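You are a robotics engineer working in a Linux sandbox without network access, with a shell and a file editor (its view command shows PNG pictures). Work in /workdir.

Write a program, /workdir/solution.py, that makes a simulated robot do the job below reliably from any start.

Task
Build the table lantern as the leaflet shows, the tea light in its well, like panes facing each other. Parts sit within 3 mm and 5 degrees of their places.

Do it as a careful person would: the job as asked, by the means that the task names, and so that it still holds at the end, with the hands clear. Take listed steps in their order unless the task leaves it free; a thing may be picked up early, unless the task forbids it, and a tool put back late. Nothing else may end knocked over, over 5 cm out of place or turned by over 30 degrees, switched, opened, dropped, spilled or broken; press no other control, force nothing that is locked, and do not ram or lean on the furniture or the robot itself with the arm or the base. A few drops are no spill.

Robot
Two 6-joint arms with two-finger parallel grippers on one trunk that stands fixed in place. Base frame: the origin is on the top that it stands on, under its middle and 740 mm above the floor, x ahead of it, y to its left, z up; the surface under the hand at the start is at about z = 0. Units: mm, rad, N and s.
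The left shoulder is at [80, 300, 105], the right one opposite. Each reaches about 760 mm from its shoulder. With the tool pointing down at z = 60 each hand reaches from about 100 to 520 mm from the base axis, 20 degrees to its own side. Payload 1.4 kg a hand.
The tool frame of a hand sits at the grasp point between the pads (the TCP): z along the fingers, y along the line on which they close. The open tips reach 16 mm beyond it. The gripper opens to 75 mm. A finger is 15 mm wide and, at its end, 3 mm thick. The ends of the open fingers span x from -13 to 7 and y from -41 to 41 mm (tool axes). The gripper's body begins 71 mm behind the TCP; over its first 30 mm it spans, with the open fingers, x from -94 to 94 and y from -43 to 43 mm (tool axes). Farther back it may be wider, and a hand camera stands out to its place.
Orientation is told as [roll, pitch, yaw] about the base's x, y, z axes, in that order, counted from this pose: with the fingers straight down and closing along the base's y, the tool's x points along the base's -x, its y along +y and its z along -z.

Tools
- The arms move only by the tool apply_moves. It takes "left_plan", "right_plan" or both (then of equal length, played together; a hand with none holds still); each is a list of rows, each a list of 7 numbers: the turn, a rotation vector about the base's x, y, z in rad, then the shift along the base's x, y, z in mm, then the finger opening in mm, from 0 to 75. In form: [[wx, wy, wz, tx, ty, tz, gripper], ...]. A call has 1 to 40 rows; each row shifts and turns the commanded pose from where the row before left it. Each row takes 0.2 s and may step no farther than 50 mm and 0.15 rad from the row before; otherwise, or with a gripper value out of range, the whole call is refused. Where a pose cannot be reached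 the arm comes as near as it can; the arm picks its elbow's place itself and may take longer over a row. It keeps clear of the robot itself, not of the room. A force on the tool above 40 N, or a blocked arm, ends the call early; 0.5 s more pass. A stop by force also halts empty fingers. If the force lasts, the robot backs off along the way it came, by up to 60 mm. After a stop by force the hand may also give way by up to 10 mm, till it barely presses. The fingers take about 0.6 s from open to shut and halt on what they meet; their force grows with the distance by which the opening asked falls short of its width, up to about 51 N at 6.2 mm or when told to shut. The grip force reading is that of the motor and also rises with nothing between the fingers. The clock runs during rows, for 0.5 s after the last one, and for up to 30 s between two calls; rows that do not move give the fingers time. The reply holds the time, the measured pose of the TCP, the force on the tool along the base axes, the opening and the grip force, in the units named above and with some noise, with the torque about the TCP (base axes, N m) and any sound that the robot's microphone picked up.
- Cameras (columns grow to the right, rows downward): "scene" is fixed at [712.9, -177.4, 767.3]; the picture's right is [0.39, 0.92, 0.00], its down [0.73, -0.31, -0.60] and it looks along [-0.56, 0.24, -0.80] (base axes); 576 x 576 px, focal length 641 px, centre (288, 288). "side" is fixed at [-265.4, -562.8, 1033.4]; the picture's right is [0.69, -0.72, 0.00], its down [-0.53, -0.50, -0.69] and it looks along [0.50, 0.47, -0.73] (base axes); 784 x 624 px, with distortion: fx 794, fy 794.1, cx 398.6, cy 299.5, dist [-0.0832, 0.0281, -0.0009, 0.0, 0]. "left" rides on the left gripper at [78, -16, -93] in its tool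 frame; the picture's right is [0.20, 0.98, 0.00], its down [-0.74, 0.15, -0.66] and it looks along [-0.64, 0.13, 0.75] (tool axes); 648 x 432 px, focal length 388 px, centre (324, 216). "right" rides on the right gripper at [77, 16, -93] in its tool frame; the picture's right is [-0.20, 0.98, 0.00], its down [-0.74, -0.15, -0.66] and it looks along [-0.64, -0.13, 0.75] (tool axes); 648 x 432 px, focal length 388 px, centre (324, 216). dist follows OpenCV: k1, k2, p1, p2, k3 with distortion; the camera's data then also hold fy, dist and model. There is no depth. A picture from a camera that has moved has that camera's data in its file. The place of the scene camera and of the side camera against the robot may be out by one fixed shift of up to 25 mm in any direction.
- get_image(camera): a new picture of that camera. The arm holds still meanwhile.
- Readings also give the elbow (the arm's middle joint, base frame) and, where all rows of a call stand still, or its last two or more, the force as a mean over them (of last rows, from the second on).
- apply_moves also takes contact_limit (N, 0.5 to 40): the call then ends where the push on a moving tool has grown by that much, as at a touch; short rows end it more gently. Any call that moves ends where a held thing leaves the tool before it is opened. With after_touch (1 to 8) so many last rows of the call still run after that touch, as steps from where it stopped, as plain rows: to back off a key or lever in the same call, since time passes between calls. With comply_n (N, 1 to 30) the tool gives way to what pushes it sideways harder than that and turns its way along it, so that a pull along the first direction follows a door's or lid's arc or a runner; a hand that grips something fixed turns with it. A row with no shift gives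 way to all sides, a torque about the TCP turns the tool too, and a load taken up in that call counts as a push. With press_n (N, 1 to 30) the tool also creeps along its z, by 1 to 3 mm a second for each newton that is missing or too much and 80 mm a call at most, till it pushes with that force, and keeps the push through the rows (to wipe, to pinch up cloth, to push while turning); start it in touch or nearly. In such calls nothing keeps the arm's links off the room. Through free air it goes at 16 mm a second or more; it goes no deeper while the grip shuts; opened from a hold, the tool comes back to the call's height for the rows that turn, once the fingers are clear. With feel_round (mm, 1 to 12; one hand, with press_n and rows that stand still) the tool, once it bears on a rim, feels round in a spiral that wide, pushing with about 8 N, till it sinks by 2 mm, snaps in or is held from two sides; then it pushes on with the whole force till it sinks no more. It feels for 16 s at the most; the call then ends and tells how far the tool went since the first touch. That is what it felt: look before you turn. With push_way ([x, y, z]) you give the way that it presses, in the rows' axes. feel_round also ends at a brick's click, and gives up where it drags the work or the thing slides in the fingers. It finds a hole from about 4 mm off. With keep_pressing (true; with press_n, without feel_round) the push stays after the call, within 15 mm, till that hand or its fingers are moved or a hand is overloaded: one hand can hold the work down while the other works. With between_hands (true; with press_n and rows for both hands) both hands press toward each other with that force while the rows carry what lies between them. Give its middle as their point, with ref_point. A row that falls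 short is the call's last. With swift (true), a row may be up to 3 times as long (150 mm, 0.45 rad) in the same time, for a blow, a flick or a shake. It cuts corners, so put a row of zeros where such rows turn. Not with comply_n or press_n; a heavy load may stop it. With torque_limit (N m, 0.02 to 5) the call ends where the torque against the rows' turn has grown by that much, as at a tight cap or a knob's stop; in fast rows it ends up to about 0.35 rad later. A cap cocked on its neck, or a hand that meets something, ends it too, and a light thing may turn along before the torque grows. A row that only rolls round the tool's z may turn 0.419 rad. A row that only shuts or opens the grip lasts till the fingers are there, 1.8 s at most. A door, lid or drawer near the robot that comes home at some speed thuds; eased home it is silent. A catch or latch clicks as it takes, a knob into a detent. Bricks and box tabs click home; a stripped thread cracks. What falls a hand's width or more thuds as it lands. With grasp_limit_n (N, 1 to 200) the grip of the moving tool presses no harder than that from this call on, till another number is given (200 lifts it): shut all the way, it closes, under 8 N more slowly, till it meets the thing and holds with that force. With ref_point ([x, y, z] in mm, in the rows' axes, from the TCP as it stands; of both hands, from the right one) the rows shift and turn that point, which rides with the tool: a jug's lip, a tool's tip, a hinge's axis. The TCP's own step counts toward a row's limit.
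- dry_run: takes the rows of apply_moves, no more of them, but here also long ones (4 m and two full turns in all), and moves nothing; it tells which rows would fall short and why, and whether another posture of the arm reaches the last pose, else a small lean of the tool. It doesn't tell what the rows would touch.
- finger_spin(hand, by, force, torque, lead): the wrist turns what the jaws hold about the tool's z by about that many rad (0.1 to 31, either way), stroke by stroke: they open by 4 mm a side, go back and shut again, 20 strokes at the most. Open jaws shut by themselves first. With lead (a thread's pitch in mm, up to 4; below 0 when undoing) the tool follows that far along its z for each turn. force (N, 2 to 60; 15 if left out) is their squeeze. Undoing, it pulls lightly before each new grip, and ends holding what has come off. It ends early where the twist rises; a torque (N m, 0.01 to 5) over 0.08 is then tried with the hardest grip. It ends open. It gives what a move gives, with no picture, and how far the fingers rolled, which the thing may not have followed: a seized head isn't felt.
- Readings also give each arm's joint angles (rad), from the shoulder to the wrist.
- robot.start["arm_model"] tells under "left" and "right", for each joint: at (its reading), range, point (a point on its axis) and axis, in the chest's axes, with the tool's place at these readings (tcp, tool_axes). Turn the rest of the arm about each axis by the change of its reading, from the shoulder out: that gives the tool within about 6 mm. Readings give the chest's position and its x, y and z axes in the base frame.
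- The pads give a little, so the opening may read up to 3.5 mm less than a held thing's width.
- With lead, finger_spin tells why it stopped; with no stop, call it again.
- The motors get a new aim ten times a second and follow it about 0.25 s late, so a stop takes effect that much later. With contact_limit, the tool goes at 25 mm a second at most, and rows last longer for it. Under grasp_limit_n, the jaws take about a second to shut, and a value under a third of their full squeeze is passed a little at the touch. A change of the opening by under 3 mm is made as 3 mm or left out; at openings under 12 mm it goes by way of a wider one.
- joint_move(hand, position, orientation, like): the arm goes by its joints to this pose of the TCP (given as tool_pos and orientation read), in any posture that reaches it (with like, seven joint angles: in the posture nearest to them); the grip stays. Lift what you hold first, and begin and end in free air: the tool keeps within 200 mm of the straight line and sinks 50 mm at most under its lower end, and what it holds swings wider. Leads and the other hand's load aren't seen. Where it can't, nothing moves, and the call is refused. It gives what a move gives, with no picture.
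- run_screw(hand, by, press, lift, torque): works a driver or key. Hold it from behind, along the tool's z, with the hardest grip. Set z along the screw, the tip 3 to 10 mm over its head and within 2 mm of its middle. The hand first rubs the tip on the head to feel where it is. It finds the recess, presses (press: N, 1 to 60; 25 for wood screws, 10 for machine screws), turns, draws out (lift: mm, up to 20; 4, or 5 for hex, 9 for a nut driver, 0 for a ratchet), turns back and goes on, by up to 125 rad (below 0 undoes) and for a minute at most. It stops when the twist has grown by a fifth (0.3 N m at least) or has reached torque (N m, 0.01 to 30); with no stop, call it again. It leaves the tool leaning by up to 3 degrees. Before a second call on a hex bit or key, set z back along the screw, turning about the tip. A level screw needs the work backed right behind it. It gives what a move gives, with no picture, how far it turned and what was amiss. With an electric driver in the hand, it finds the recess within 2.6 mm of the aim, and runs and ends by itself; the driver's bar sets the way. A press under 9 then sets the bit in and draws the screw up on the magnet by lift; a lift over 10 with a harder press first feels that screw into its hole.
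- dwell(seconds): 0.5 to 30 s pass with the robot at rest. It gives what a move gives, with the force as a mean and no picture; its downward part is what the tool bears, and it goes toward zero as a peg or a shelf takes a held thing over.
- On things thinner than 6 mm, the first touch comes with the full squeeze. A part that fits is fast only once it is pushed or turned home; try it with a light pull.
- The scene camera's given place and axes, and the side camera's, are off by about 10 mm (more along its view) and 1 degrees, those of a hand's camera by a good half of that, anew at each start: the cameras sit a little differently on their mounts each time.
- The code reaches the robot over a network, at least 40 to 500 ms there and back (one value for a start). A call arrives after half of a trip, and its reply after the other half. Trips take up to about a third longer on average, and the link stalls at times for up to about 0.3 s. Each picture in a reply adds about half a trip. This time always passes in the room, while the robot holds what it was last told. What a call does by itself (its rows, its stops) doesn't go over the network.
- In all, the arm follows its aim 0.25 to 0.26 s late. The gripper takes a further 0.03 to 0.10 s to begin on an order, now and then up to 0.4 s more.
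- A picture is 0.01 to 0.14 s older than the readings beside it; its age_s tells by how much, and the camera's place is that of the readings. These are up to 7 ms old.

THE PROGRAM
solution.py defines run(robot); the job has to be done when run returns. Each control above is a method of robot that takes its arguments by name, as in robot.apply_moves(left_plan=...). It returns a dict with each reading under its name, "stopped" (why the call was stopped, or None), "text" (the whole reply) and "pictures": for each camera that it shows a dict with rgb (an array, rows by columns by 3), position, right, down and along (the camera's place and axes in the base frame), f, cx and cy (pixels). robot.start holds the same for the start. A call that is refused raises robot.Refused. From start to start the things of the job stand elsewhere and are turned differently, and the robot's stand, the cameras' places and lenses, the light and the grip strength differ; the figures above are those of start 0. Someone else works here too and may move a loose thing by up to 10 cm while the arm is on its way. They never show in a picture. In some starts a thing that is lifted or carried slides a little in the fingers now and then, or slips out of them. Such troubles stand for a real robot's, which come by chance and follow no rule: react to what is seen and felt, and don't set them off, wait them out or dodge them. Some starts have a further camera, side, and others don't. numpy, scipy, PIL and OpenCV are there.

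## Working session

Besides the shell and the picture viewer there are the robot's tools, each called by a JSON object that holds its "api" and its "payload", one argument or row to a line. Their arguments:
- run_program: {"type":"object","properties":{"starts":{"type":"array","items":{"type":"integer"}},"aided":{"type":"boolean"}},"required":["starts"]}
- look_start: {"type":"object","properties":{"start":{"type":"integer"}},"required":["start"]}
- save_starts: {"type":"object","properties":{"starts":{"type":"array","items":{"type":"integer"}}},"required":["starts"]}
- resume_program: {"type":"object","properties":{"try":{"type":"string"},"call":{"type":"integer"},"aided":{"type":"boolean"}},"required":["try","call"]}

Start 0 reads:
clock: 0.0
left_tool_pos: [396.4, 295.7, 119.7]
left_orientation: [-0.007, 0.019, 0.002]
left_force: [0.3, -0.3, 0.8]
left_wrist_torque: [0.01, 0.01, 0.03]
left_finger_gap: 75.0
left_grasp_force: 0.0
left_joint angles: [0.009, 0.442, 0.0, 1.307, 1.41, 1.564, 0.009]
left_elbow: [193.1, 299.2, 344.1]
right_tool_pos: [305.6, -296.7, 125.2]
right_orientation: [0.004, 0.023, -0.001]
right_force: [-0.4, 0.1, 0.7]
right_wrist_torque: [0.04, 0.03, -0.02]
right_finger_gap: 75.0
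right_grasp_force: 0.1
right_joint angles: [0.009, 0.087, 0.0, 1.738, 1.339, 1.567, 0.01]
right_elbow: [102.9, -299.9, 368.0]
chest position: [0.0, 0.1, 104.8]
chest axes: [[1.0, 0.0, 0.0], [0.0, 1.0, 0.0], [0.0, 0.0, 1.0]]
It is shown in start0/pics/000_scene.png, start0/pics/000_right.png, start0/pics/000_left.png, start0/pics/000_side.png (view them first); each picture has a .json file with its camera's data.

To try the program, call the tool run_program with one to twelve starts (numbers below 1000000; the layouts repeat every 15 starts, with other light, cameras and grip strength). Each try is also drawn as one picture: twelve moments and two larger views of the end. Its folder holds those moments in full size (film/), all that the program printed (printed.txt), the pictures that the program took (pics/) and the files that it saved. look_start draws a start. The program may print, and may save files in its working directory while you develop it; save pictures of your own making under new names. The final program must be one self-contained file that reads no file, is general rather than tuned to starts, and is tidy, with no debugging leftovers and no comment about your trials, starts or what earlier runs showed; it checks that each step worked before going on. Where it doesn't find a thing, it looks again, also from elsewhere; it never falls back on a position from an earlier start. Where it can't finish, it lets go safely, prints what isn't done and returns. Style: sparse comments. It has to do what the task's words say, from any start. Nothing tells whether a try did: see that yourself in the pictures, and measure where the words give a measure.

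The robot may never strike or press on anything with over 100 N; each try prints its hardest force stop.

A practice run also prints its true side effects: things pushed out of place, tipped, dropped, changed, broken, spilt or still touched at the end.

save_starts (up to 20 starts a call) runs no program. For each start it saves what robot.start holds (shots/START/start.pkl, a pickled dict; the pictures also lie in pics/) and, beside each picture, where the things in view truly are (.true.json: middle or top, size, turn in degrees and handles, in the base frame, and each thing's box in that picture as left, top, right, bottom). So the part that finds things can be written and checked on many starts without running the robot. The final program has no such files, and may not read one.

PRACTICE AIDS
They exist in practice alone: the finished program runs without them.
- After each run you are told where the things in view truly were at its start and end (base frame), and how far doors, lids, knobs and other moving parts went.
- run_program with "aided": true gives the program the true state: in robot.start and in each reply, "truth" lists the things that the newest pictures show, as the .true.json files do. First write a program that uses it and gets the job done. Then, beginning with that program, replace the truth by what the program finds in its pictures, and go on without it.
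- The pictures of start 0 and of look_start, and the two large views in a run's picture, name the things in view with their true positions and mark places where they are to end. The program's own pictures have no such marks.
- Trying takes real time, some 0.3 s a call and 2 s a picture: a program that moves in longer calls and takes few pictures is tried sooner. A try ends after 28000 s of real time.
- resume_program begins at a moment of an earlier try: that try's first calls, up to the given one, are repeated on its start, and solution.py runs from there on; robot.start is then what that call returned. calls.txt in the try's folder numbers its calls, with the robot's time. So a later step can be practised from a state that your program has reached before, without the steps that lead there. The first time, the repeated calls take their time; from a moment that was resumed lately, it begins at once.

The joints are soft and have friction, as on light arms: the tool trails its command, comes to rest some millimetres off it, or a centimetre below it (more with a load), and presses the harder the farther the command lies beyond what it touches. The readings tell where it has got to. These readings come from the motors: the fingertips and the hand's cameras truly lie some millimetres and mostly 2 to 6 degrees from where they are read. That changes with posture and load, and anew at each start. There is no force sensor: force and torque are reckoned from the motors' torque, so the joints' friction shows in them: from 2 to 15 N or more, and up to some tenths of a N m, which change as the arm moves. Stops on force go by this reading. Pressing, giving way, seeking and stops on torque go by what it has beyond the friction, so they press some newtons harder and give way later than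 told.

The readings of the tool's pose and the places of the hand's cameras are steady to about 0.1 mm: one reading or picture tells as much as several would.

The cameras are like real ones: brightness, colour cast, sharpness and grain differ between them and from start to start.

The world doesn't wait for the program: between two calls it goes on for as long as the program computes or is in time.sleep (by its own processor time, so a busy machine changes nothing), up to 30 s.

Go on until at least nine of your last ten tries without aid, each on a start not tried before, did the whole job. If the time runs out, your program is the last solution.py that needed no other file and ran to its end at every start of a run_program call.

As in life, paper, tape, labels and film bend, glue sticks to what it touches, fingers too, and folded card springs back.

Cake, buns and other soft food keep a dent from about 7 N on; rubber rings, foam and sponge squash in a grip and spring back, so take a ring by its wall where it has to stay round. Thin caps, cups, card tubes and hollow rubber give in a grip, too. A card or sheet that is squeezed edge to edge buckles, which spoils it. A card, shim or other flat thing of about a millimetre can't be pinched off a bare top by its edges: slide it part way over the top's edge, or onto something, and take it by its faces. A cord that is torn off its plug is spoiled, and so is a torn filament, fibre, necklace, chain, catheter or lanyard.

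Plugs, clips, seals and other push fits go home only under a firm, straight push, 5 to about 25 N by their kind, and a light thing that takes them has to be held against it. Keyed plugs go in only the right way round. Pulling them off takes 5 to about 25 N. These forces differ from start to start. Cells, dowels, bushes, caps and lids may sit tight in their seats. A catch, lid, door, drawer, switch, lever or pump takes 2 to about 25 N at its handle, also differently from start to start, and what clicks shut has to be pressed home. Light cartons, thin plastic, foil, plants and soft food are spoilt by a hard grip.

```bash
cd /workdir && ls -laR . | head -50 && cat start0/pics/*.json && nproc && free -g
```

```text
.:
total 16
drwxr-xr-x  4 agent agent 4096 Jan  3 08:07 .
drwxr-xr-x 22 root  root  4096 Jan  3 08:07 ..
drwxr-xr-x  2 agent agent 4096 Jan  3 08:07 pics
drwxr-xr-x  3 agent agent 4096 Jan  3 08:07 start0

./pics:
total 8
drwxr-xr-x 2 agent agent 4096 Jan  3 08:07 .
drwxr-xr-x 4 agent agent 4096 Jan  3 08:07 ..

./start0:
total 12
drwxr-xr-x 3 agent agent 4096 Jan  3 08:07 .
drwxr-xr-x 4 agent agent 4096 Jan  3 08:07 ..
drwxr-xr-x 2 agent agent 4096 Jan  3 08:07 pics

./start0/pics:
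total 1976
drwxr-xr-x 2 agent agent   4096 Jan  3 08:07 .
drwxr-xr-x 3 agent agent   4096 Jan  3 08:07 ..
-rw-r--r-- 1 agent agent    196 Jan  1  1970 000_left.json
-rw-r--r-- 1 agent agent 353243 Jan  1  1970 000_left.png
-rw-r--r-- 1 agent agent    198 Jan  1  1970 000_right.json
-rw-r--r-- 1 agent agent 395608 Jan  1  1970 000_right.png
-rw-r--r-- 1 agent agent    193 Jan  1  1970 000_scene.json
-rw-r--r-- 1 agent agent 520203 Jan  1  1970 000_scene.png
-rw-r--r-- 1 agent agent    274 Jan  1  1970 000_side.json
-rw-r--r-- 1 agent agent 718863 Jan  1  1970 000_side.png
{"position": [319.5, 281.4, 214.1], "right": [-0.2046, 0.9789, -0.0029], "down": [0.7505, 0.1588, 0.6415], "along": [0.6284, 0.1289, -0.7672], "f": 387.8, "cx": 324.0, "cy": 216.0, "age_s": 0.104}{"position": [230.9, -281.7, 220.1], "right": [0.2045, 0.9789, -0.0012], "down": [0.7533, -0.1566, 0.6388], "along": [0.6251, -0.1316, -0.7694], "f": 387.8, "cx": 324.0, "cy": 216.0, "age_s": 0.111}{"position": [712.9, -177.4, 767.3], "right": [0.3926, 0.9197, 0.0], "down": [0.7323, -0.3126, -0.605], "along": [-0.5564, 0.2375, -0.7962], "f": 640.6, "cx": 288.0, "cy": 288.0, "age_s": 0.11}{"position": [-265.4, -562.8, 1033.4], "right": [0.6913, -0.7226, 0.0], "down": [-0.5257, -0.5029, -0.6861], "along": [0.4958, 0.4743, -0.7275], "f": 794.0, "cx": 398.6, "cy": 299.5, "fy": 794.1, "dist": [-0.0832, 0.0281, -0.0009, 0.0, 0], "model": "radial", "age_s": 0.133}2
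               total        used        free      shared  buff/cache   available
Mem:               3           0           3           0           0           3
Swap:              0           0           0
```

View /workdir/start0/pics/000_scene.png

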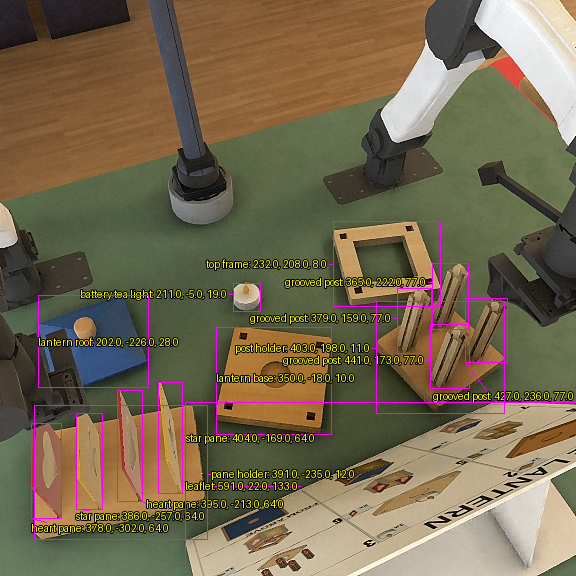

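View /workdir/start0/pics/000_right.png

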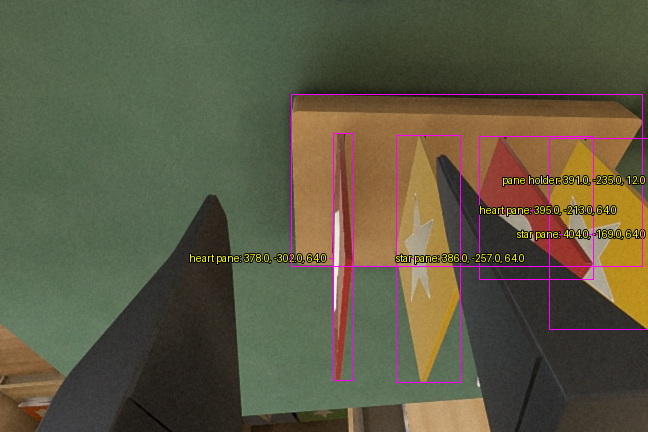

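View /workdir/start0/pics/000_left.png

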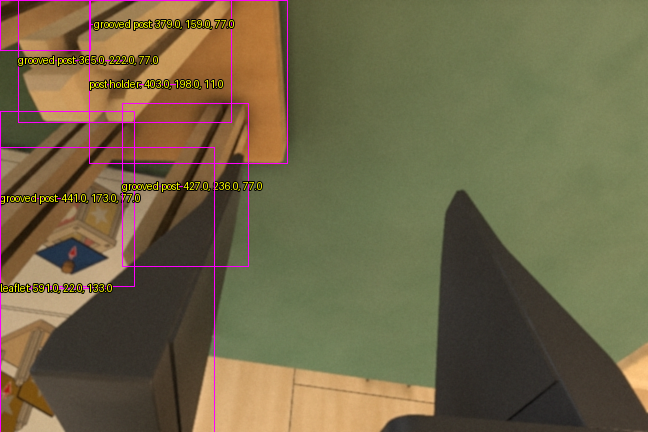

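View /workdir/start0/pics/000_side.png

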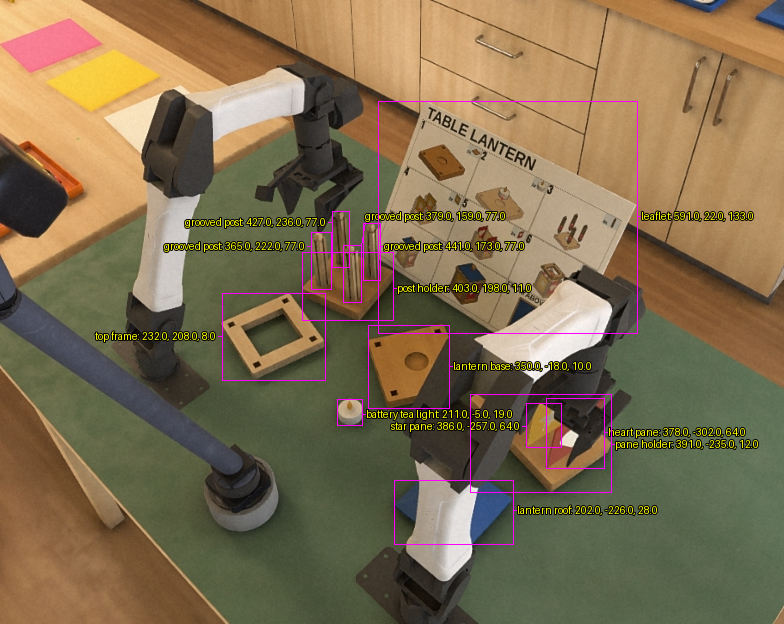

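{"api": "save_starts", "payload": {
  "starts": [0,1,2,3,4,5,6,7,8,9,10,11,12,13,14,15,16,17,18,19]
}}

```text
shots/0: start.pkl, pics/000_scene.true.json, pics/000_right.true.json, pics/000_left.true.json, pics/000_side.true.json
shots/1: start.pkl, pics/000_scene.true.json, pics/000_right.true.json, pics/000_left.true.json, pics/000_side.true.json
shots/2: start.pkl, pics/000_scene.true.json, pics/000_right.true.json, pics/000_left.true.json, pics/000_side.true.json
shots/3: start.pkl, pics/000_scene.true.json, pics/000_right.true.json, pics/000_left.true.json, pics/000_side.true.json
shots/4: start.pkl, pics/000_scene.true.json, pics/000_right.true.json, pics/000_left.true.json, pics/000_side.true.json
shots/5: start.pkl, pics/000_scene.true.json, pics/000_right.true.json, pics/000_left.true.json, pics/000_side.true.json
shots/6: start.pkl, pics/000_scene.true.json, pics/000_right.true.json, pics/000_left.true.json, pics/000_side.true.json
shots/7: start.pkl, pics/000_scene.true.json, pics/000_right.true.json, pics/000_left.true.json, pics/000_side.true.json
shots/8: start.pkl, pics/000_scene.true.json, pics/000_right.true.json, pics/000_left.true.json, pics/000_side.true.json
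shots/9: start.pkl, pics/000_scene.true.json, pics/000_right.true.json, pics/000_left.true.json, pics/000_side.true.json
shots/10: start.pkl, pics/000_scene.true.json, pics/000_right.true.json, pics/000_left.true.json, pics/000_side.true.json
shots/11: start.pkl, pics/000_scene.true.json, pics/000_right.true.json, pics/000_left.true.json, pics/000_side.true.json
shots/12: start.pkl, pics/000_scene.true.json, pics/000_right.true.json, pics/000_left.true.json, pics/000_side.true.json
shots/13: start.pkl, pics/000_scene.true.json, pics/000_right.true.json, pics/000_left.true.json, pics/000_side.true.json
shots/14: start.pkl, pics/000_scene.true.json, pics/000_right.true.json, pics/000_left.true.json, pics/000_side.true.json
shots/15: start.pkl, pics/000_scene.true.json, pics/000_right.true.json, pics/000_left.true.json, pics/000_side.true.json
shots/16: start.pkl, pics/000_scene.true.json, pics/000_right.true.json, pics/000_left.true.json, pics/000_side.true.json
shots/17: start.pkl, pics/000_scene.true.json, pics/000_right.true.json, pics/000_left.true.json, pics/000_side.true.json
shots/18: start.pkl, pics/000_scene.true.json, pics/000_right.true.json, pics/000_left.true.json, pics/000_side.true.json
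shots/19: start.pkl, pics/000_scene.true.json, pics/000_right.true.json, pics/000_left.true.json, pics/000_side.true.json
```

{"api": "look_start", "payload": {
  "start": 1
}}

```text
clock: 0.0
left_tool_pos: [396.6, 297.1, 126.3]
left_orientation: [-0.009, 0.021, 0.005]
left_force: [0.2, 0.1, -0.7]
left_wrist_torque: [0.02, -0.02, 0.01]
left_finger_gap: 74.9
left_grasp_force: 0.0
left_joint angles: [0.003, 0.449, 0.0, 1.271, 1.443, 1.562, 0.009]
left_elbow: [195.1, 299.9, 343.2]
right_tool_pos: [392.6, -295.3, 124.9]
right_orientation: [0.011, 0.04, 0.003]
right_force: [0.9, 0.3, 0.5]
right_wrist_torque: [0.02, 0.02, 0.02]
right_finger_gap: 74.9
right_grasp_force: 0.0
right_joint angles: [0.009, 0.449, 0.0, 1.281, 1.45, 1.56, 0.003]
right_elbow: [195.0, -299.0, 342.8]
chest position: [-0.0, 0.1, 104.8]
chest axes: [[1.0, 0.0, 0.0], [0.0, 1.0, 0.0], [0.0, 0.0, 1.0]]
pictures: runs/002_start1/pics/000_scene.png, runs/002_start1/pics/000_right.png, runs/002_start1/pics/000_left.png, runs/002_start1/pics/000_side.png
```

```bash
cd /workdir && ls shots/0 shots/0/pics && cat shots/0/pics/000_scene.true.json && echo && cat shots/0/pics/000_side.true.json && python3 -c "
import pickle
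s=pickle.load(open('shots/0/start.pkl','rb'))
for k,v in s.items():
    if k=='pictures':
        for c,p in v.items(): print(c,{a:(b if a!='rgb' else b.shape) for a,b in p.items()})
    else: print(k,repr(v))
"; python3 -c "import cv2,scipy,numpy,sys;print(cv2.__version__,scipy.__version__,numpy.__version__,sys.version)"; pip list 2>/dev/null
```

```text
shots/0:
pics
start.pkl

shots/0/pics:
000_left.json
000_left.png
000_left.true.json
000_right.json
000_right.png
000_right.true.json
000_scene.json
000_scene.png
000_scene.true.json
000_side.json
000_side.png
000_side.true.json
{"time_s": 0.0, "things": [{"name": "lantern base", "centre": [350.0, -18.0, 10.0], "size": [132.0, 132.0, 20.0], "yaw": -121.0, "tilt": 0, "foot_top_z": [0.0, 20.0], "box": [216, 327, 331, 434]}, {"name": "grooved post", "centre": [365.0, 222.0, 77.0], "size": [18.0, 18.0, 132.0], "yaw": -77.0, "tilt": 0, "foot_top_z": [11.0, 143.0], "box": [432, 263, 468, 329]}, {"name": "grooved post", "centre": [379.0, 159.0, 77.0], "size": [18.0, 18.0, 132.0], "yaw": -77.0, "tilt": 0, "foot_top_z": [11.0, 143.0], "box": [397, 288, 431, 353]}, {"name": "grooved post", "centre": [441.0, 173.0, 77.0], "size": [18.0, 18.0, 132.0], "yaw": -77.0, "tilt": 0, "foot_top_z": [11.0, 143.0], "box": [430, 324, 469, 388]}, {"name": "grooved post", "centre": [427.0, 236.0, 77.0], "size": [18.0, 18.0, 132.0], "yaw": -77.0, "tilt": 0, "foot_top_z": [11.0, 143.0], "box": [465, 298, 507, 362]}, {"name": "star pane", "centre": [404.0, -169.0, 64.0], "size": [92.0, 3.0, 108.0], "yaw": -11.0, "tilt": 0, "foot_top_z": [10.0, 118.0], "box": [158, 382, 182, 493]}, {"name": "heart pane", "centre": [395.0, -213.0, 64.0], "size": [92.0, 3.0, 108.0], "yaw": -11.0, "tilt": 0, "foot_top_z": [10.0, 118.0], "box": [117, 390, 142, 501]}, {"name":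 "star pane", "centre": [386.0, -257.0, 64.0], "size": [92.0, 3.0, 108.0], "yaw": -11.0, "tilt": 0, "foot_top_z": [10.0, 118.0], "box": [76, 413, 102, 509]}, {"name": "heart pane", "centre": [378.0, -302.0, 64.0], "size": [92.0, 3.0, 108.0], "yaw": -11.0, "tilt": 0, "foot_top_z": [10.0, 118.0], "box": [31, 423, 61, 518]}, {"name": "battery tea light", "centre": [211.0, -5.0, 19.0], "size": [38.0, 38.0, 37.0], "yaw": -97.0, "tilt": 0, "foot_top_z": [0.0, 37.0], "box": [233, 283, 260, 311]}, {"name": "top frame", "centre": [232.0, 208.0, 8.0], "size": [132.0, 132.0, 16.0], "yaw": -104.0, "tilt": 0, "foot_top_z": [0.0, 16.0], "box": [333, 221, 440, 306]}, {"name": "lantern roof", "centre": [202.0, -226.0, 28.0], "size": [120.0, 120.0, 56.0], "yaw": -89.0, "tilt": 0, "foot_top_z": [0.0, 56.0], "box": [38, 295, 148, 387]}, {"name": "post holder", "centre": [403.0, 198.0, 11.0], "size": [120.0, 120.0, 22.0], "yaw": -77.0, "tilt": 0, "foot_top_z": [0.0, 22.0], "box": [376, 301, 504, 413]}, {"name": "pane holder", "centre": [391.0, -235.0, 12.0], "size": [190.0, 120.0, 24.0], "yaw": -101.0, "tilt": 0, "foot_top_z": [0.0, 24.0], "box": [34, 405, 207, 539]}, {"name": "leaflet", "centre": [591.0, 22.0, 133.0], "size": [420.0, 193.0, 265.0], "yaw": -89.0, "tilt": 0, "foot_top_z": [0.0, 265.0], "box": [185, 402, 576, 576]}]}
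{"time_s": 0.0, "things": [{"name": "lantern base", "centre": [350.0, -18.0, 10.0], "size": [132.0, 132.0, 20.0], "yaw": -121.0, "tilt": 0, "foot_top_z": [0.0, 20.0], "box": [368, 325, 449, 408]}, {"name": "grooved post", "centre": [365.0, 222.0, 77.0], "size": [18.0, 18.0, 132.0], "yaw": -77.0, "tilt": 0, "foot_top_z": [11.0, 143.0], "box": [311, 232, 331, 289]}, {"name": "grooved post", "centre": [379.0, 159.0, 77.0], "size": [18.0, 18.0, 132.0], "yaw": -77.0, "tilt": 0, "foot_top_z": [11.0, 143.0], "box": [343, 245, 361, 302]}, {"name": "grooved post", "centre": [441.0, 173.0, 77.0], "size": [18.0, 18.0, 132.0], "yaw": -77.0, "tilt": 0, "foot_top_z": [11.0, 143.0], "box": [363, 223, 380, 280]}, {"name": "grooved post", "centre": [427.0, 236.0, 77.0], "size": [18.0, 18.0, 132.0], "yaw": -77.0, "tilt": 0, "foot_top_z": [11.0, 143.0], "box": [332, 211, 349, 267]}, {"name": "star pane", "centre": [404.0, -169.0, 64.0], "size": [92.0, 3.0, 108.0], "yaw": -11.0, "tilt": 0, "foot_top_z": [10.0, 118.0]}, {"name": "heart pane", "centre": [395.0, -213.0, 64.0], "size": [92.0, 3.0, 108.0], "yaw": -11.0, "tilt": 0, "foot_top_z": [10.0, 118.0]}, {"name": "star pane", "centre": [386.0, -257.0, 64.0], "size": [92.0, 3.0, 108.0], "yaw": -11.0, "tilt": 0, "foot_top_z": [10.0, 118.0], "box": [526, 403, 561, 447]}, {"name": "heart pane", "centre": [378.0, -302.0, 64.0], "size": [92.0, 3.0, 108.0], "yaw": -11.0, "tilt": 0, "foot_top_z": [10.0, 118.0], "box": [546, 398, 604, 468]}, {"name": "battery tea light", "centre": [211.0, -5.0, 19.0], "size": [38.0, 38.0, 37.0], "yaw": -97.0, "tilt": 0, "foot_top_z": [0.0, 37.0], "box": [337, 399, 362, 425]}, {"name": "top frame", "centre": [232.0, 208.0, 8.0], "size": [132.0, 132.0, 16.0], "yaw": -104.0, "tilt": 0, "foot_top_z": [0.0, 16.0], "box":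 [222, 293, 325, 380]}, {"name": "lantern roof", "centre": [202.0, -226.0, 28.0], "size": [120.0, 120.0, 56.0], "yaw": -89.0, "tilt": 0, "foot_top_z": [0.0, 56.0], "box": [394, 480, 513, 544]}, {"name": "post holder", "centre": [403.0, 198.0, 11.0], "size": [120.0, 120.0, 22.0], "yaw": -77.0, "tilt": 0, "foot_top_z": [0.0, 22.0], "box": [302, 252, 393, 320]}, {"name": "pane holder", "centre": [391.0, -235.0, 12.0], "size": [190.0, 120.0, 24.0], "yaw": -101.0, "tilt": 0, "foot_top_z": [0.0, 24.0], "box": [470, 394, 611, 492]}, {"name": "leaflet", "centre": [591.0, 22.0, 133.0], "size": [420.0, 193.0, 265.0], "yaw": -89.0, "tilt": 0, "foot_top_z": [0.0, 265.0], "box": [378, 101, 637, 333]}]}stopped None
text 'clock: 0.0\nleft_tool_pos: [396.4, 295.7, 119.7]\nleft_orientation: [-0.007, 0.019, 0.002]\nleft_force: [0.3, -0.3, 0.8]\nleft_wrist_torque: [0.01, 0.01, 0.03]\nleft_finger_gap: 75.0\nleft_grasp_force: 0.0\nleft_joint angles: [0.009, 0.442, 0.0, 1.307, 1.41, 1.564, 0.009]\nleft_elbow: [193.1, 299.2, 344.1]\nright_tool_pos: [305.6, -296.7, 125.2]\nright_orientation: [0.004, 0.023, -0.001]\nright_force: [-0.4, 0.1, 0.7]\nright_wrist_torque: [0.04, 0.03, -0.02]\nright_finger_gap: 75.0\nright_grasp_force: 0.1\nright_joint angles: [0.009, 0.087, 0.0, 1.738, 1.339, 1.567, 0.01]\nright_elbow: [102.9, -299.9, 368.0]\nchest position: [0.0, 0.1, 104.8]\nchest axes: [[1.0, 0.0, 0.0], [0.0, 1.0, 0.0], [0.0, 0.0, 1.0]]'
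clock 0.0
left_tool_pos [396.4, 295.7, 119.7]
left_orientation [-0.007, 0.019, 0.002]
left_force [0.3, -0.3, 0.8]
left_wrist_torque [0.01, 0.01, 0.03]
left_finger_gap 75.0
left_grasp_force 0.0
left_joint angles [0.009, 0.442, 0.0, 1.307, 1.41, 1.564, 0.009]
left_elbow [193.1, 299.2, 344.1]
right_tool_pos [305.6, -296.7, 125.2]
right_orientation [0.004, 0.023, -0.001]
right_force [-0.4, 0.1, 0.7]
right_wrist_torque [0.04, 0.03, -0.02]
right_finger_gap 75.0
right_grasp_force 0.1
right_joint angles [0.009, 0.087, 0.0, 1.738, 1.339, 1.567, 0.01]
right_elbow [102.9, -299.9, 368.0]
chest position [0.0, 0.1, 104.8]
chest axes [[1.0, 0.0, 0.0], [0.0, 1.0, 0.0], [0.0, 0.0, 1.0]]
scene {'position': array([ 712.9, -177.4,  767.3]), 'right': array([0.3926, 0.9197, 0.    ]), 'down': array([ 0.7323, -0.3126, -0.605 ]), 'along': array([-0.5564,  0.2375, -0.7962]), 'f': 640.6, 'cx': 288.0, 'cy': 288.0, 'age_s': 0.11, 'rgb': (576, 576, 3)}
right {'position': array([ 230.9, -281.7,  220.1]), 'right': array([ 0.2045,  0.9789, -0.0012]), 'down': array([ 0.7533, -0.1566,  0.6388]), 'along': array([ 0.6251, -0.1316, -0.7694]), 'f': 387.8, 'cx': 324.0, 'cy': 216.0, 'age_s': 0.111, 'rgb': (432, 648, 3)}
left {'position': array([319.5, 281.4, 214.1]), 'right': array([-0.2046,  0.9789, -0.0029]), 'down': array([0.7505, 0.1588, 0.6415]), 'along': array([ 0.6284,  0.1289, -0.7672]), 'f': 387.8, 'cx': 324.0, 'cy': 216.0, 'age_s': 0.104, 'rgb': (432, 648, 3)}
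side {'position': array([-265.4, -562.8, 1033.4]), 'right': array([ 0.6913, -0.7226,  0.    ]), 'down': array([-0.5257, -0.5029, -0.6861]), 'along': array([ 0.4958,  0.4743, -0.7275]), 'f': 794.0, 'cx': 398.6, 'cy': 299.5, 'fy': 794.1, 'dist': array([-0.0832,  0.0281, -0.0009,  0.    ,  0.    ]), 'model': 'radial', 'age_s': 0.133, 'rgb': (624, 784, 3)}
arm_model {'left': {'at': [0.00803, 0.44244, 0.0, 1.30708, 1.41075, 1.56364, 0.00908], 'range': [[-2.58309, 3.01942], [-1.53589, 2.05949], [0.0, 0.0], [0.03491, 3.05433], [-1.53589, 1.53589], [0.03491, 3.10669], [-2.05949, 2.05949]], 'point': [[60.0, 300.0, -40.9], [80.0, 299.8, 0.0], [80.0, 299.8, 0.0], [193.0, 298.9, 238.6], [444.8, 296.9, 254.1], [482.9, 296.6, 179.4], [442.7, 296.7, 144.8]], 'axis': [[0.0, 0.0, -1.0], [0.008, 1.0, 0.0], [0.0, 0.0, 0.0], [0.008, 1.0, 0.0], [0.008, 1.0, 0.0], [0.9998, -0.008, -0.0185], [0.0186, 0.0071, 0.9998]], 'slides': [False, False, False, False, False, False, False], 'tcp': [396.3, 295.7, 14.7], 'tool_axes': [[-0.9998, -0.001, 0.0186], [-0.0011, 1.0, -0.0071], [-0.0186, -0.0071, -0.9998]]}, 'right': {'at': [0.00873, 0.08657, 0.0, 1.73887, 1.33902, 1.56713, 0.01117], 'range': [[-2.58309, 3.01942], [-1.53589, 2.05949], [0.0, 0.0], [0.03491, 3.05433], [-1.53589, 1.53589], [0.03491, 3.10669], [-2.05949, 2.05949]], 'point': [[60.0, -300.0, -40.9], [80.0, -299.8, 0.0], [80.0, -299.8, 0.0], [102.8, -299.6, 263.0], [355.0, -297.4, 259.4], [392.8, -297.1, 184.5], [352.5, -297.3, 150.1]], 'axis': [[0.0, 0.0, 1.0], [-0.0088, 1.0, 0.0], [0.0, 0.0, 0.0], [-0.0088, 1.0, 0.0], [-0.0088, 1.0, 0.0], [-0.9997, -0.0088, 0.0229], [-0.0229, 0.0035, -0.9997]], 'slides': [False, False, False, False, False, False, False], 'tcp': [305.5, -296.7, 20.2], 'tool_axes': [[-0.9997, 0.0025, 0.0229], [0.0025, 1.0,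 0.0034], [-0.0229, 0.0035, -0.9997]]}}
4.12.0 1.16.1 2.3.5 3.13.15 (main, Aug  5 2026, 12:25:43) [GCC 15.3.0]
```

View /workdir/runs/002_start1/pics/000_scene.png

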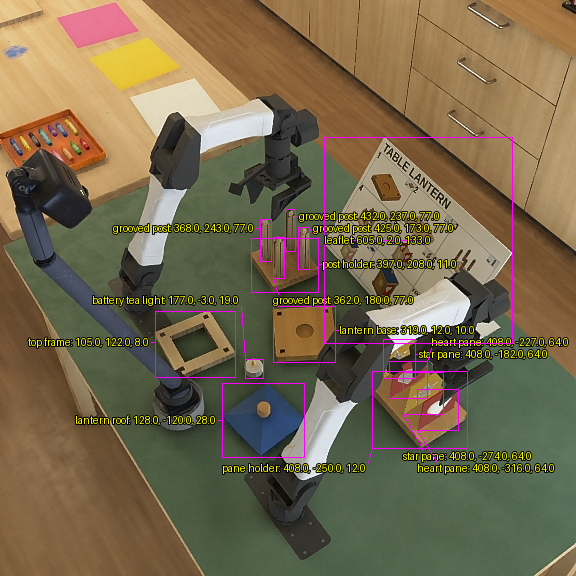

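View /workdir/runs/002_start1/pics/000_side.png

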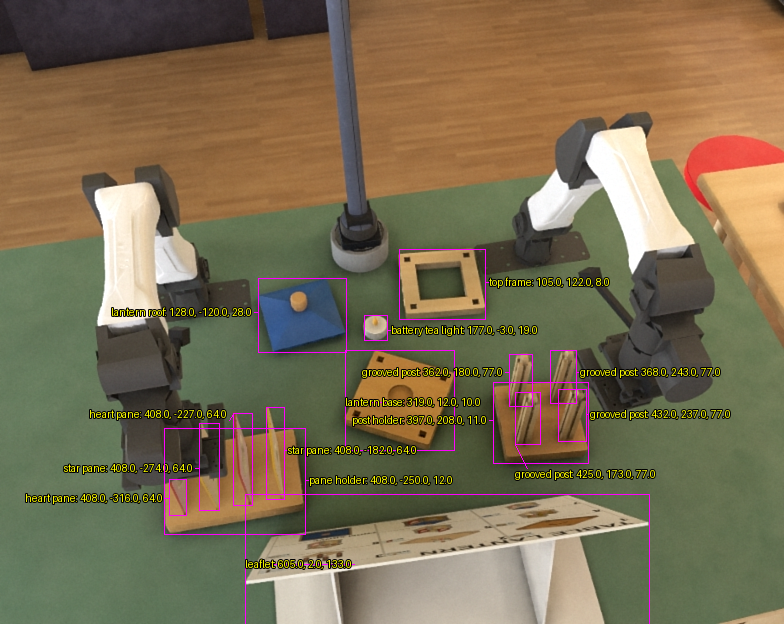

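```bash
cd /workdir && mkdir -p dev && cat > dev/common.py <<'E'
import pickle,json,glob,numpy as np
def load(n):
    s=pickle.load(open(f'/workdir/shots/{n}/start.pkl','rb'))
    th={}
    for f in glob.glob(f'/workdir/shots/{n}/pics/*.true.json'):
        for t in json.load(open(f))['things']:
            th[(t['name'],tuple(t['centre']))]=t
    return s,list(th.values())
E
cd dev && python3 -c "
from common import *
import cv2
ims=[];sd=[]
for n in range(20):
    s,th=load(n)
    print('==',n,'L',s['left_tool_pos'],'R',s['right_tool_pos'],'scene',s['scene']['position'],s['scene']['rgb'].shape,s['scene']['f'],'dist' in s['scene'],'side',(s['side']['position'],s['side']['rgb'].shape) if 'side' in s else None, 'hand',s['left']['rgb'].shape,s['left']['f'],s['right']['f'],'dist' in s['left'],s['chest position'])
    print('   ',' | '.join(t['name'].split()[-1][:5]+t['name'][0]+' %d,%d,%d y%d'%(*t['centre'],t['yaw']) for t in th))
    print('   ',sorted(set((t['name'],tuple(t['size'])) for t in th)) if n<3 else hash(tuple(sorted(set((t['name'],tuple(t['size'])) for t in th)))))
    im=cv2.resize(s['scene']['rgb'],(480,480)); cv2.putText(im,str(n),(5,25),0,1,(255,255,0),2); ims.append(im)
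for k in range(2):
    a=ims[k*12:k*12+12]
    while len(a)%4:a.append(a[0]*0)
    cv2.imwrite(f'm{k}.png',np.vstack([np.hstack(a[i:i+4]) for i in range(0,len(a),4)])[...,::-1])
"
```

```text
Traceback (most recent call last):
  File "<string>", line 7, in <module>
    print('==',n,'L',s['left_tool_pos'],'R',s['right_tool_pos'],'scene',s['scene']['position'],s['scene']['rgb'].shape,s['scene']['f'],'dist' in s['scene'],'side',(s['side']['position'],s['side']['rgb'].shape) if 'side' in s else None, 'hand',s['left']['rgb'].shape,s['left']['f'],s['right']['f'],'dist' in s['left'],s['chest position'])
                                                                        ~^^^^^^^^^
KeyError: 'scene'
```

View /workdir/dev/m0.png

```text
The path /workdir/dev/m0.png does not exist. Please provide a valid path.
```

View /workdir/dev/m1.png

```text
The path /workdir/dev/m1.png does not exist. Please provide a valid path.
```

```bash
cd /workdir/dev && python3 -c "
from common import *
import cv2
ims=[];sd=[]
for n in range(20):
    s,th=load(n); P=s['pictures']
    print('==',n,'L',s['left_tool_pos'],'R',s['right_tool_pos'],'scene',P['scene']['position'],P['scene']['rgb'].shape[:2],P['scene']['f'],'dist' in P['scene'],'side',(P['side']['position']) if 'side' in P else None, 'hand',P['left']['rgb'].shape[:2],P['left']['f'],P['right']['f'],'dist' in P['left'])
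    if n<16: print('   ',' | '.join(t['name'][0]+t['name'].split()[-1][:4]+' %d,%d y%d'%(*t['centre'][:2],t['yaw']) for t in th))
    print('   ',hash(tuple(sorted(set((t['name'],tuple(t['size']),tuple(t['foot_top_z'])) for t in th))))%1000)
    im=cv2.resize(P['scene']['rgb'],(480,480)); cv2.putText(im,str(n),(5,25),0,1,(255,255,0),2); ims.append(im)
for k in range(2):
    a=ims[k*12:k*12+12]
    while len(a)%4:a.append(a[0]*0)
    cv2.imwrite(f'm{k}.png',np.vstack([np.hstack(a[i:i+4]) for i in range(0,len(a),4)])[...,::-1])
"
```

```text
== 0 L [396.4, 295.7, 119.7] R [305.6, -296.7, 125.2] scene [ 712.9 -177.4  767.3] (576, 576) 640.6 False side [-265.4 -562.8 1033.4] hand (432, 648) 387.8 387.8 False
    lbase 350,-18 y-121 | gpost 365,222 y-77 | gpost 379,159 y-77 | gpost 441,173 y-77 | gpost 427,236 y-77 | spane 404,-169 y-11 | hpane 395,-213 y-11 | spane 386,-257 y-11 | hpane 378,-302 y-11 | bligh 211,-5 y-97 | tfram 232,208 y-104 | lroof 202,-226 y-89 | phold 403,198 y-77 | phold 391,-235 y-101 | lleaf 591,22 y-89
    278
== 1 L [396.6, 297.1, 126.3] R [392.6, -295.3, 124.9] scene [-299.4 -860.2 1378.2] (576, 576) 791.3 False side [ 950.4 -126.8 1069.6] hand (432, 648) 387.8 387.8 False
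    lbase 319,12 y-120 | gpost 368,243 y-96 | gpost 362,180 y-96 | gpost 425,173 y-96 | gpost 432,237 y-96 | spane 408,-182 y0 | hpane 408,-227 y0 | spane 408,-274 y0 | hpane 408,-316 y0 | bligh 177,-3 y-111 | tfram 105,122 y-95 | lroof 128,-120 y-83 | phold 408,-250 y-90 | phold 397,208 y-96 | lleaf 605,2 y-92
    278
== 2 L [386.2, 220.3, 132.5] R [305.3, -296.2, 125.2] scene [-646.4  981.3  923.1] (576, 576) 791.3 False side [-38.2  53.6 904.1] hand (432, 648) 387.8 387.8 False
    lbase 332,10 y-68 | gpost 364,260 y-88 | gpost 366,196 y-88 | gpost 430,198 y-88 | gpost 428,262 y-88 | spane 413,-167 y-9 | hpane 406,-211 y-9 | spane 398,-256 y-9 | hpane 391,-300 y-9 | bligh 199,-18 y-90 | tfram 106,122 y-96 | lroof 188,-180 y-60 | phold 397,229 y-88 | phold 402,-234 y-99 | lleaf 607,-17 y-93
    278
== 3 L [305.2, 296.3, 121.7] R [396.0, -295.9, 124.4] scene [801.6 -32.2 765.8] (576, 576) 641.1 False side [-160.1 -330.7  845.9] hand (432, 648) 387.8 387.8 False
    lbase 329,26 y-87 | gpost 356,239 y-82 | gpost 365,175 y-82 | gpost 428,184 y-82 | gpost 419,248 y-82 | spane 391,-113 y-1 | hpane 390,-158 y-1 | spane 389,-203 y-1 | hpane 388,-248 y-1 | bligh 161,7 y-81 | tfram 158,144 y-99 | lroof 103,-115 y-98 | phold 390,-180 y-91 | phold 392,212 y-82 | lleaf 610,102 y-92
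    278
== 4 L [397.5, 295.7, 107.0] R [386.0, -221.7, 124.8] scene [-70.5  -4.5 596.5] (576, 576) 233.0 False side [826.  236.5 724.1] hand (432, 648) 387.8 387.8 False
    lbase 380,-17 y-88 | gpost 415,210 y-84 | gpost 421,146 y-84 | gpost 485,152 y-84 | gpost 478,216 y-84 | spane 456,-130 y-2 | hpane 455,-175 y-2 | spane 453,-220 y-2 | hpane 452,-265 y-2 | bligh 267,-127 y-99 | tfram 273,209 y-91 | lroof 145,-134 y-125 | phold 454,-198 y-92 | phold 450,181 y-84 | lleaf 640,115 y-91
    278
== 5 L [393.6, 296.0, 114.7] R [397.5, -294.7, 124.4] scene [887.1 -42.3 596. ] (576, 576) 632.3 False side [ 16.9  56.9 916.4] hand (432, 648) 387.8 387.8 False
    lbase 306,-4 y-73 | gpost 334,226 y-84 | gpost 341,162 y-84 | gpost 405,169 y-84 | gpost 398,233 y-84 | spane 385,-159 y-1 | hpane 385,-204 y0 | spane 384,-245 y0 | hpane 384,-293 y0 | bligh 241,-133 y-125 | tfram 187,173 y-91 | lroof 125,-138 y-97 | phold 384,-226 y-90 | phold 370,197 y-84 | lleaf 582,-13 y-87
    278
== 6 L [304.0, 296.6, 133.7] R [397.4, -293.0, 121.0] scene [637.8 184.3 840.1] (576, 576) 630.9 False side [-121.2   31.4  926. ] hand (432, 648) 387.8 387.8 False
    lbase 314,-5 y-99 | gpost 384,247 y-80 | gpost 395,184 y-80 | gpost 458,196 y-80 | gpost 447,259 y-80 | spane 406,-147 y1 | hpane 407,-192 y1 | spane 408,-238 y1 | hpane 409,-282 y1 | bligh 157,48 y-89 | tfram 244,182 y-110 | lroof 198,-206 y-70 | phold 408,-212 y-89 | phold 421,221 y-80 | lleaf 590,-95 y-92
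    278
== 7 L [304.2, 296.2, 137.9] R [398.9, -292.7, 127.3] scene [ 973.3 -151.2 1037.6] (576, 576) 791.3 False side [ -643.3 -1275.5  1509.7] hand (432, 648) 387.8 387.8 False
    lbase 351,23 y-70 | gpost 349,261 y-86 | gpost 353,197 y-86 | gpost 417,202 y-86 | gpost 412,266 y-86 | spane 385,-145 y4 | hpane 389,-187 y5 | spane 392,-232 y5 | hpane 396,-281 y4 | bligh 210,-96 y-86 | tfram 212,224 y-103 | lroof 210,-202 y-83 | phold 391,-210 y-86 | phold 383,231 y-86 | lleaf 600,74 y-93
    278
== 8 L [395.8, 296.5, 115.5] R [398.6, -293.1, 120.6] scene [774.9 180.  672.1] (576, 576) 651.1 False side [-137.6 -690.   984.4] hand (432, 648) 387.8 387.8 False
    lbase 356,-6 y-102 | gpost 350,223 y-98 | gpost 341,159 y-98 | gpost 404,150 y-98 | gpost 413,214 y-98 | spane 370,-149 y-3 | hpane 368,-194 y-3 | spane 365,-238 y-3 | hpane 363,-283 y-2 | bligh 176,-10 y-68 | tfram 141,132 y-113 | lroof 157,-147 y-92 | phold 367,-216 y-92 | phold 377,186 y-98 | lleaf 582,29 y-83
    278
== 9 L [396.5, 295.4, 127.3] R [397.0, -295.6, 120.2] scene [ 757.7 -133.2  785.8] (576, 576) 643.4 False side [-127.4 -534.2 1063.2] hand (432, 648) 387.8 387.8 False
    lbase 345,1 y-84 | gpost 413,200 y-59 | gpost 446,145 y-59 | gpost 501,178 y-59 | gpost 468,233 y-59 | spane 445,-142 y7 | hpane 450,-187 y7 | spane 456,-232 y7 | hpane 462,-280 y7 | bligh 296,-112 y-75 | tfram 287,163 y-90 | lroof 148,-137 y-124 | phold 453,-209 y-83 | phold 457,189 y-59 | lleaf 660,-17 y-91
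    278
== 10 L [304.5, 297.0, 130.9] R [397.2, -294.7, 133.4] scene [846.4 -71.3 623.1] (576, 576) 624.5 False side [-12.2 -34.1 921.9] hand (432, 648) 387.8 387.8 False
    lbase 338,5 y-93 | gpost 339,240 y-79 | gpost 350,177 y-79 | gpost 413,189 y-79 | gpost 402,252 y-79 | spane 394,-117 y7 | hpane 399,-161 y7 | spane 404,-206 y7 | hpane 410,-251 y7 | bligh 170,-52 y-99 | tfram 149,126 y-70 | lroof 226,-232 y-128 | phold 376,215 y-79 | phold 402,-184 y-83 | lleaf 607,-16 y-90
    278
== 11 L [396.9, 295.6, 114.6] R [397.5, -296.0, 119.5] scene [ 818.8 -353.1  646.8] (576, 576) 657.3 False side [-365.6 -976.  1231.4] hand (432, 648) 387.8 387.8 False
    lbase 366,49 y-89 | gpost 415,234 y-78 | gpost 428,172 y-78 | gpost 490,185 y-78 | gpost 477,247 y-78 | spane 456,-101 y-13 | hpane 446,-145 y-13 | spane 437,-188 y-13 | hpane 427,-232 y-13 | bligh 195,-4 y-83 | tfram 188,162 y-81 | lroof 176,-106 y-89 | phold 452,209 y-78 | phold 441,-166 y-103 | lleaf 661,75 y-88
    278
== 12 L [304.8, 296.1, 123.4] R [397.7, -296.0, 124.7] scene [829.2 -80.  667. ] (576, 576) 650.1 False side [  7.1 -88.7 946.1] hand (432, 648) 387.8 387.8 False
    lbase 338,6 y-94 | gpost 341,211 y-54 | gpost 378,159 y-54 | gpost 430,196 y-54 | gpost 392,248 y-54 | spane 376,-114 y4 | hpane 379,-159 y4 | spane 382,-204 y4 | hpane 385,-249 y4 | bligh 163,11 y-89 | tfram 198,220 y-100 | lroof 202,-155 y-107 | phold 381,-182 y-86 | phold 385,204 y-54 | lleaf 594,48 y-92
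    278
== 13 L [397.4, 295.9, 122.9] R [396.4, -296.1, 121.7] scene [ -540.5 -1366.   1488.9] (576, 576) 791.3 False side [780.5 167.6 682.5] hand (432, 648) 387.8 387.8 False
    lbase 327,38 y-85 | gpost 360,227 y-87 | gpost 363,163 y-87 | gpost 427,166 y-87 | gpost 424,230 y-87 | spane 393,-106 y-9 | hpane 386,-150 y-9 | spane 379,-195 y-9 | hpane 372,-239 y-9 | bligh 168,39 y-94 | tfram 232,208 y-94 | lroof 173,-148 y-116 | phold 393,197 y-87 | phold 382,-173 y-99 | lleaf 587,51 y-89
    278
== 14 L [397.3, 295.1, 116.9] R [386.0, -222.7, 122.8] scene [ 912.8 -115.   655.9] (576, 576) 580.8 False side [125.4 113.2 983.2] hand (432, 648) 387.8 387.8 False
    lbase 366,-28 y-93 | gpost 404,205 y-74 | gpost 422,144 y-74 | gpost 484,161 y-74 | gpost 466,223 y-74 | spane 442,-199 y2 | hpane 443,-245 y2 | spane 445,-289 y2 | hpane 446,-334 y2 | bligh 192,-77 y-72 | tfram 232,155 y-116 | lroof 209,-215 y-109 | phold 444,-267 y-88 | phold 444,183 y-74 | lleaf 654,-43 y-90
    278
== 15 L [396.6, 296.0, 119.8] R [305.4, -296.8, 125.2] scene [ 999.7 -162.2  990.7] (576, 576) 791.3 False side [-55.9  65.9 904.2] hand (432, 648) 387.8 387.8 False
    lbase 350,-18 y-121 | gpost 365,222 y-77 | gpost 379,159 y-77 | gpost 441,173 y-77 | gpost 427,236 y-77 | spane 404,-169 y-11 | hpane 395,-213 y-11 | spane 386,-257 y-11 | hpane 378,-302 y-11 | bligh 211,-5 y-97 | tfram 232,208 y-104 | lroof 202,-226 y-89 | phold 403,198 y-77 | phold 391,-235 y-101 | lleaf 591,22 y-89
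    278
== 16 L [397.5, 296.0, 124.9] R [392.5, -295.3, 124.7] scene [ 779.2 -176.1  736.8] (576, 576) 645.7 False side [-484.  -888.2 1257.2] hand (432, 648) 387.8 387.8 False
    278
== 17 L [395.9, 296.2, 133.2] R [305.5, -296.4, 125.1] scene [853.9 -68.8 653. ] (576, 576) 574.4 False side [ 83.1 152.5 935.1] hand (432, 648) 387.8 387.8 False
    278
== 18 L [305.3, 296.4, 121.5] R [396.1, -295.9, 124.2] scene [903.7 -57.1 636.9] (576, 576) 602.8 False side [ 60.5 -77.2 994.9] hand (432, 648) 387.8 387.8 False
    278
== 19 L [397.8, 295.6, 106.7] R [385.6, -221.7, 124.8] scene [ 946.2  251.  1090.2] (576, 576) 791.3 False side [ 31.2 114.5 937.8] hand (432, 648) 387.8 387.8 False
    278
```

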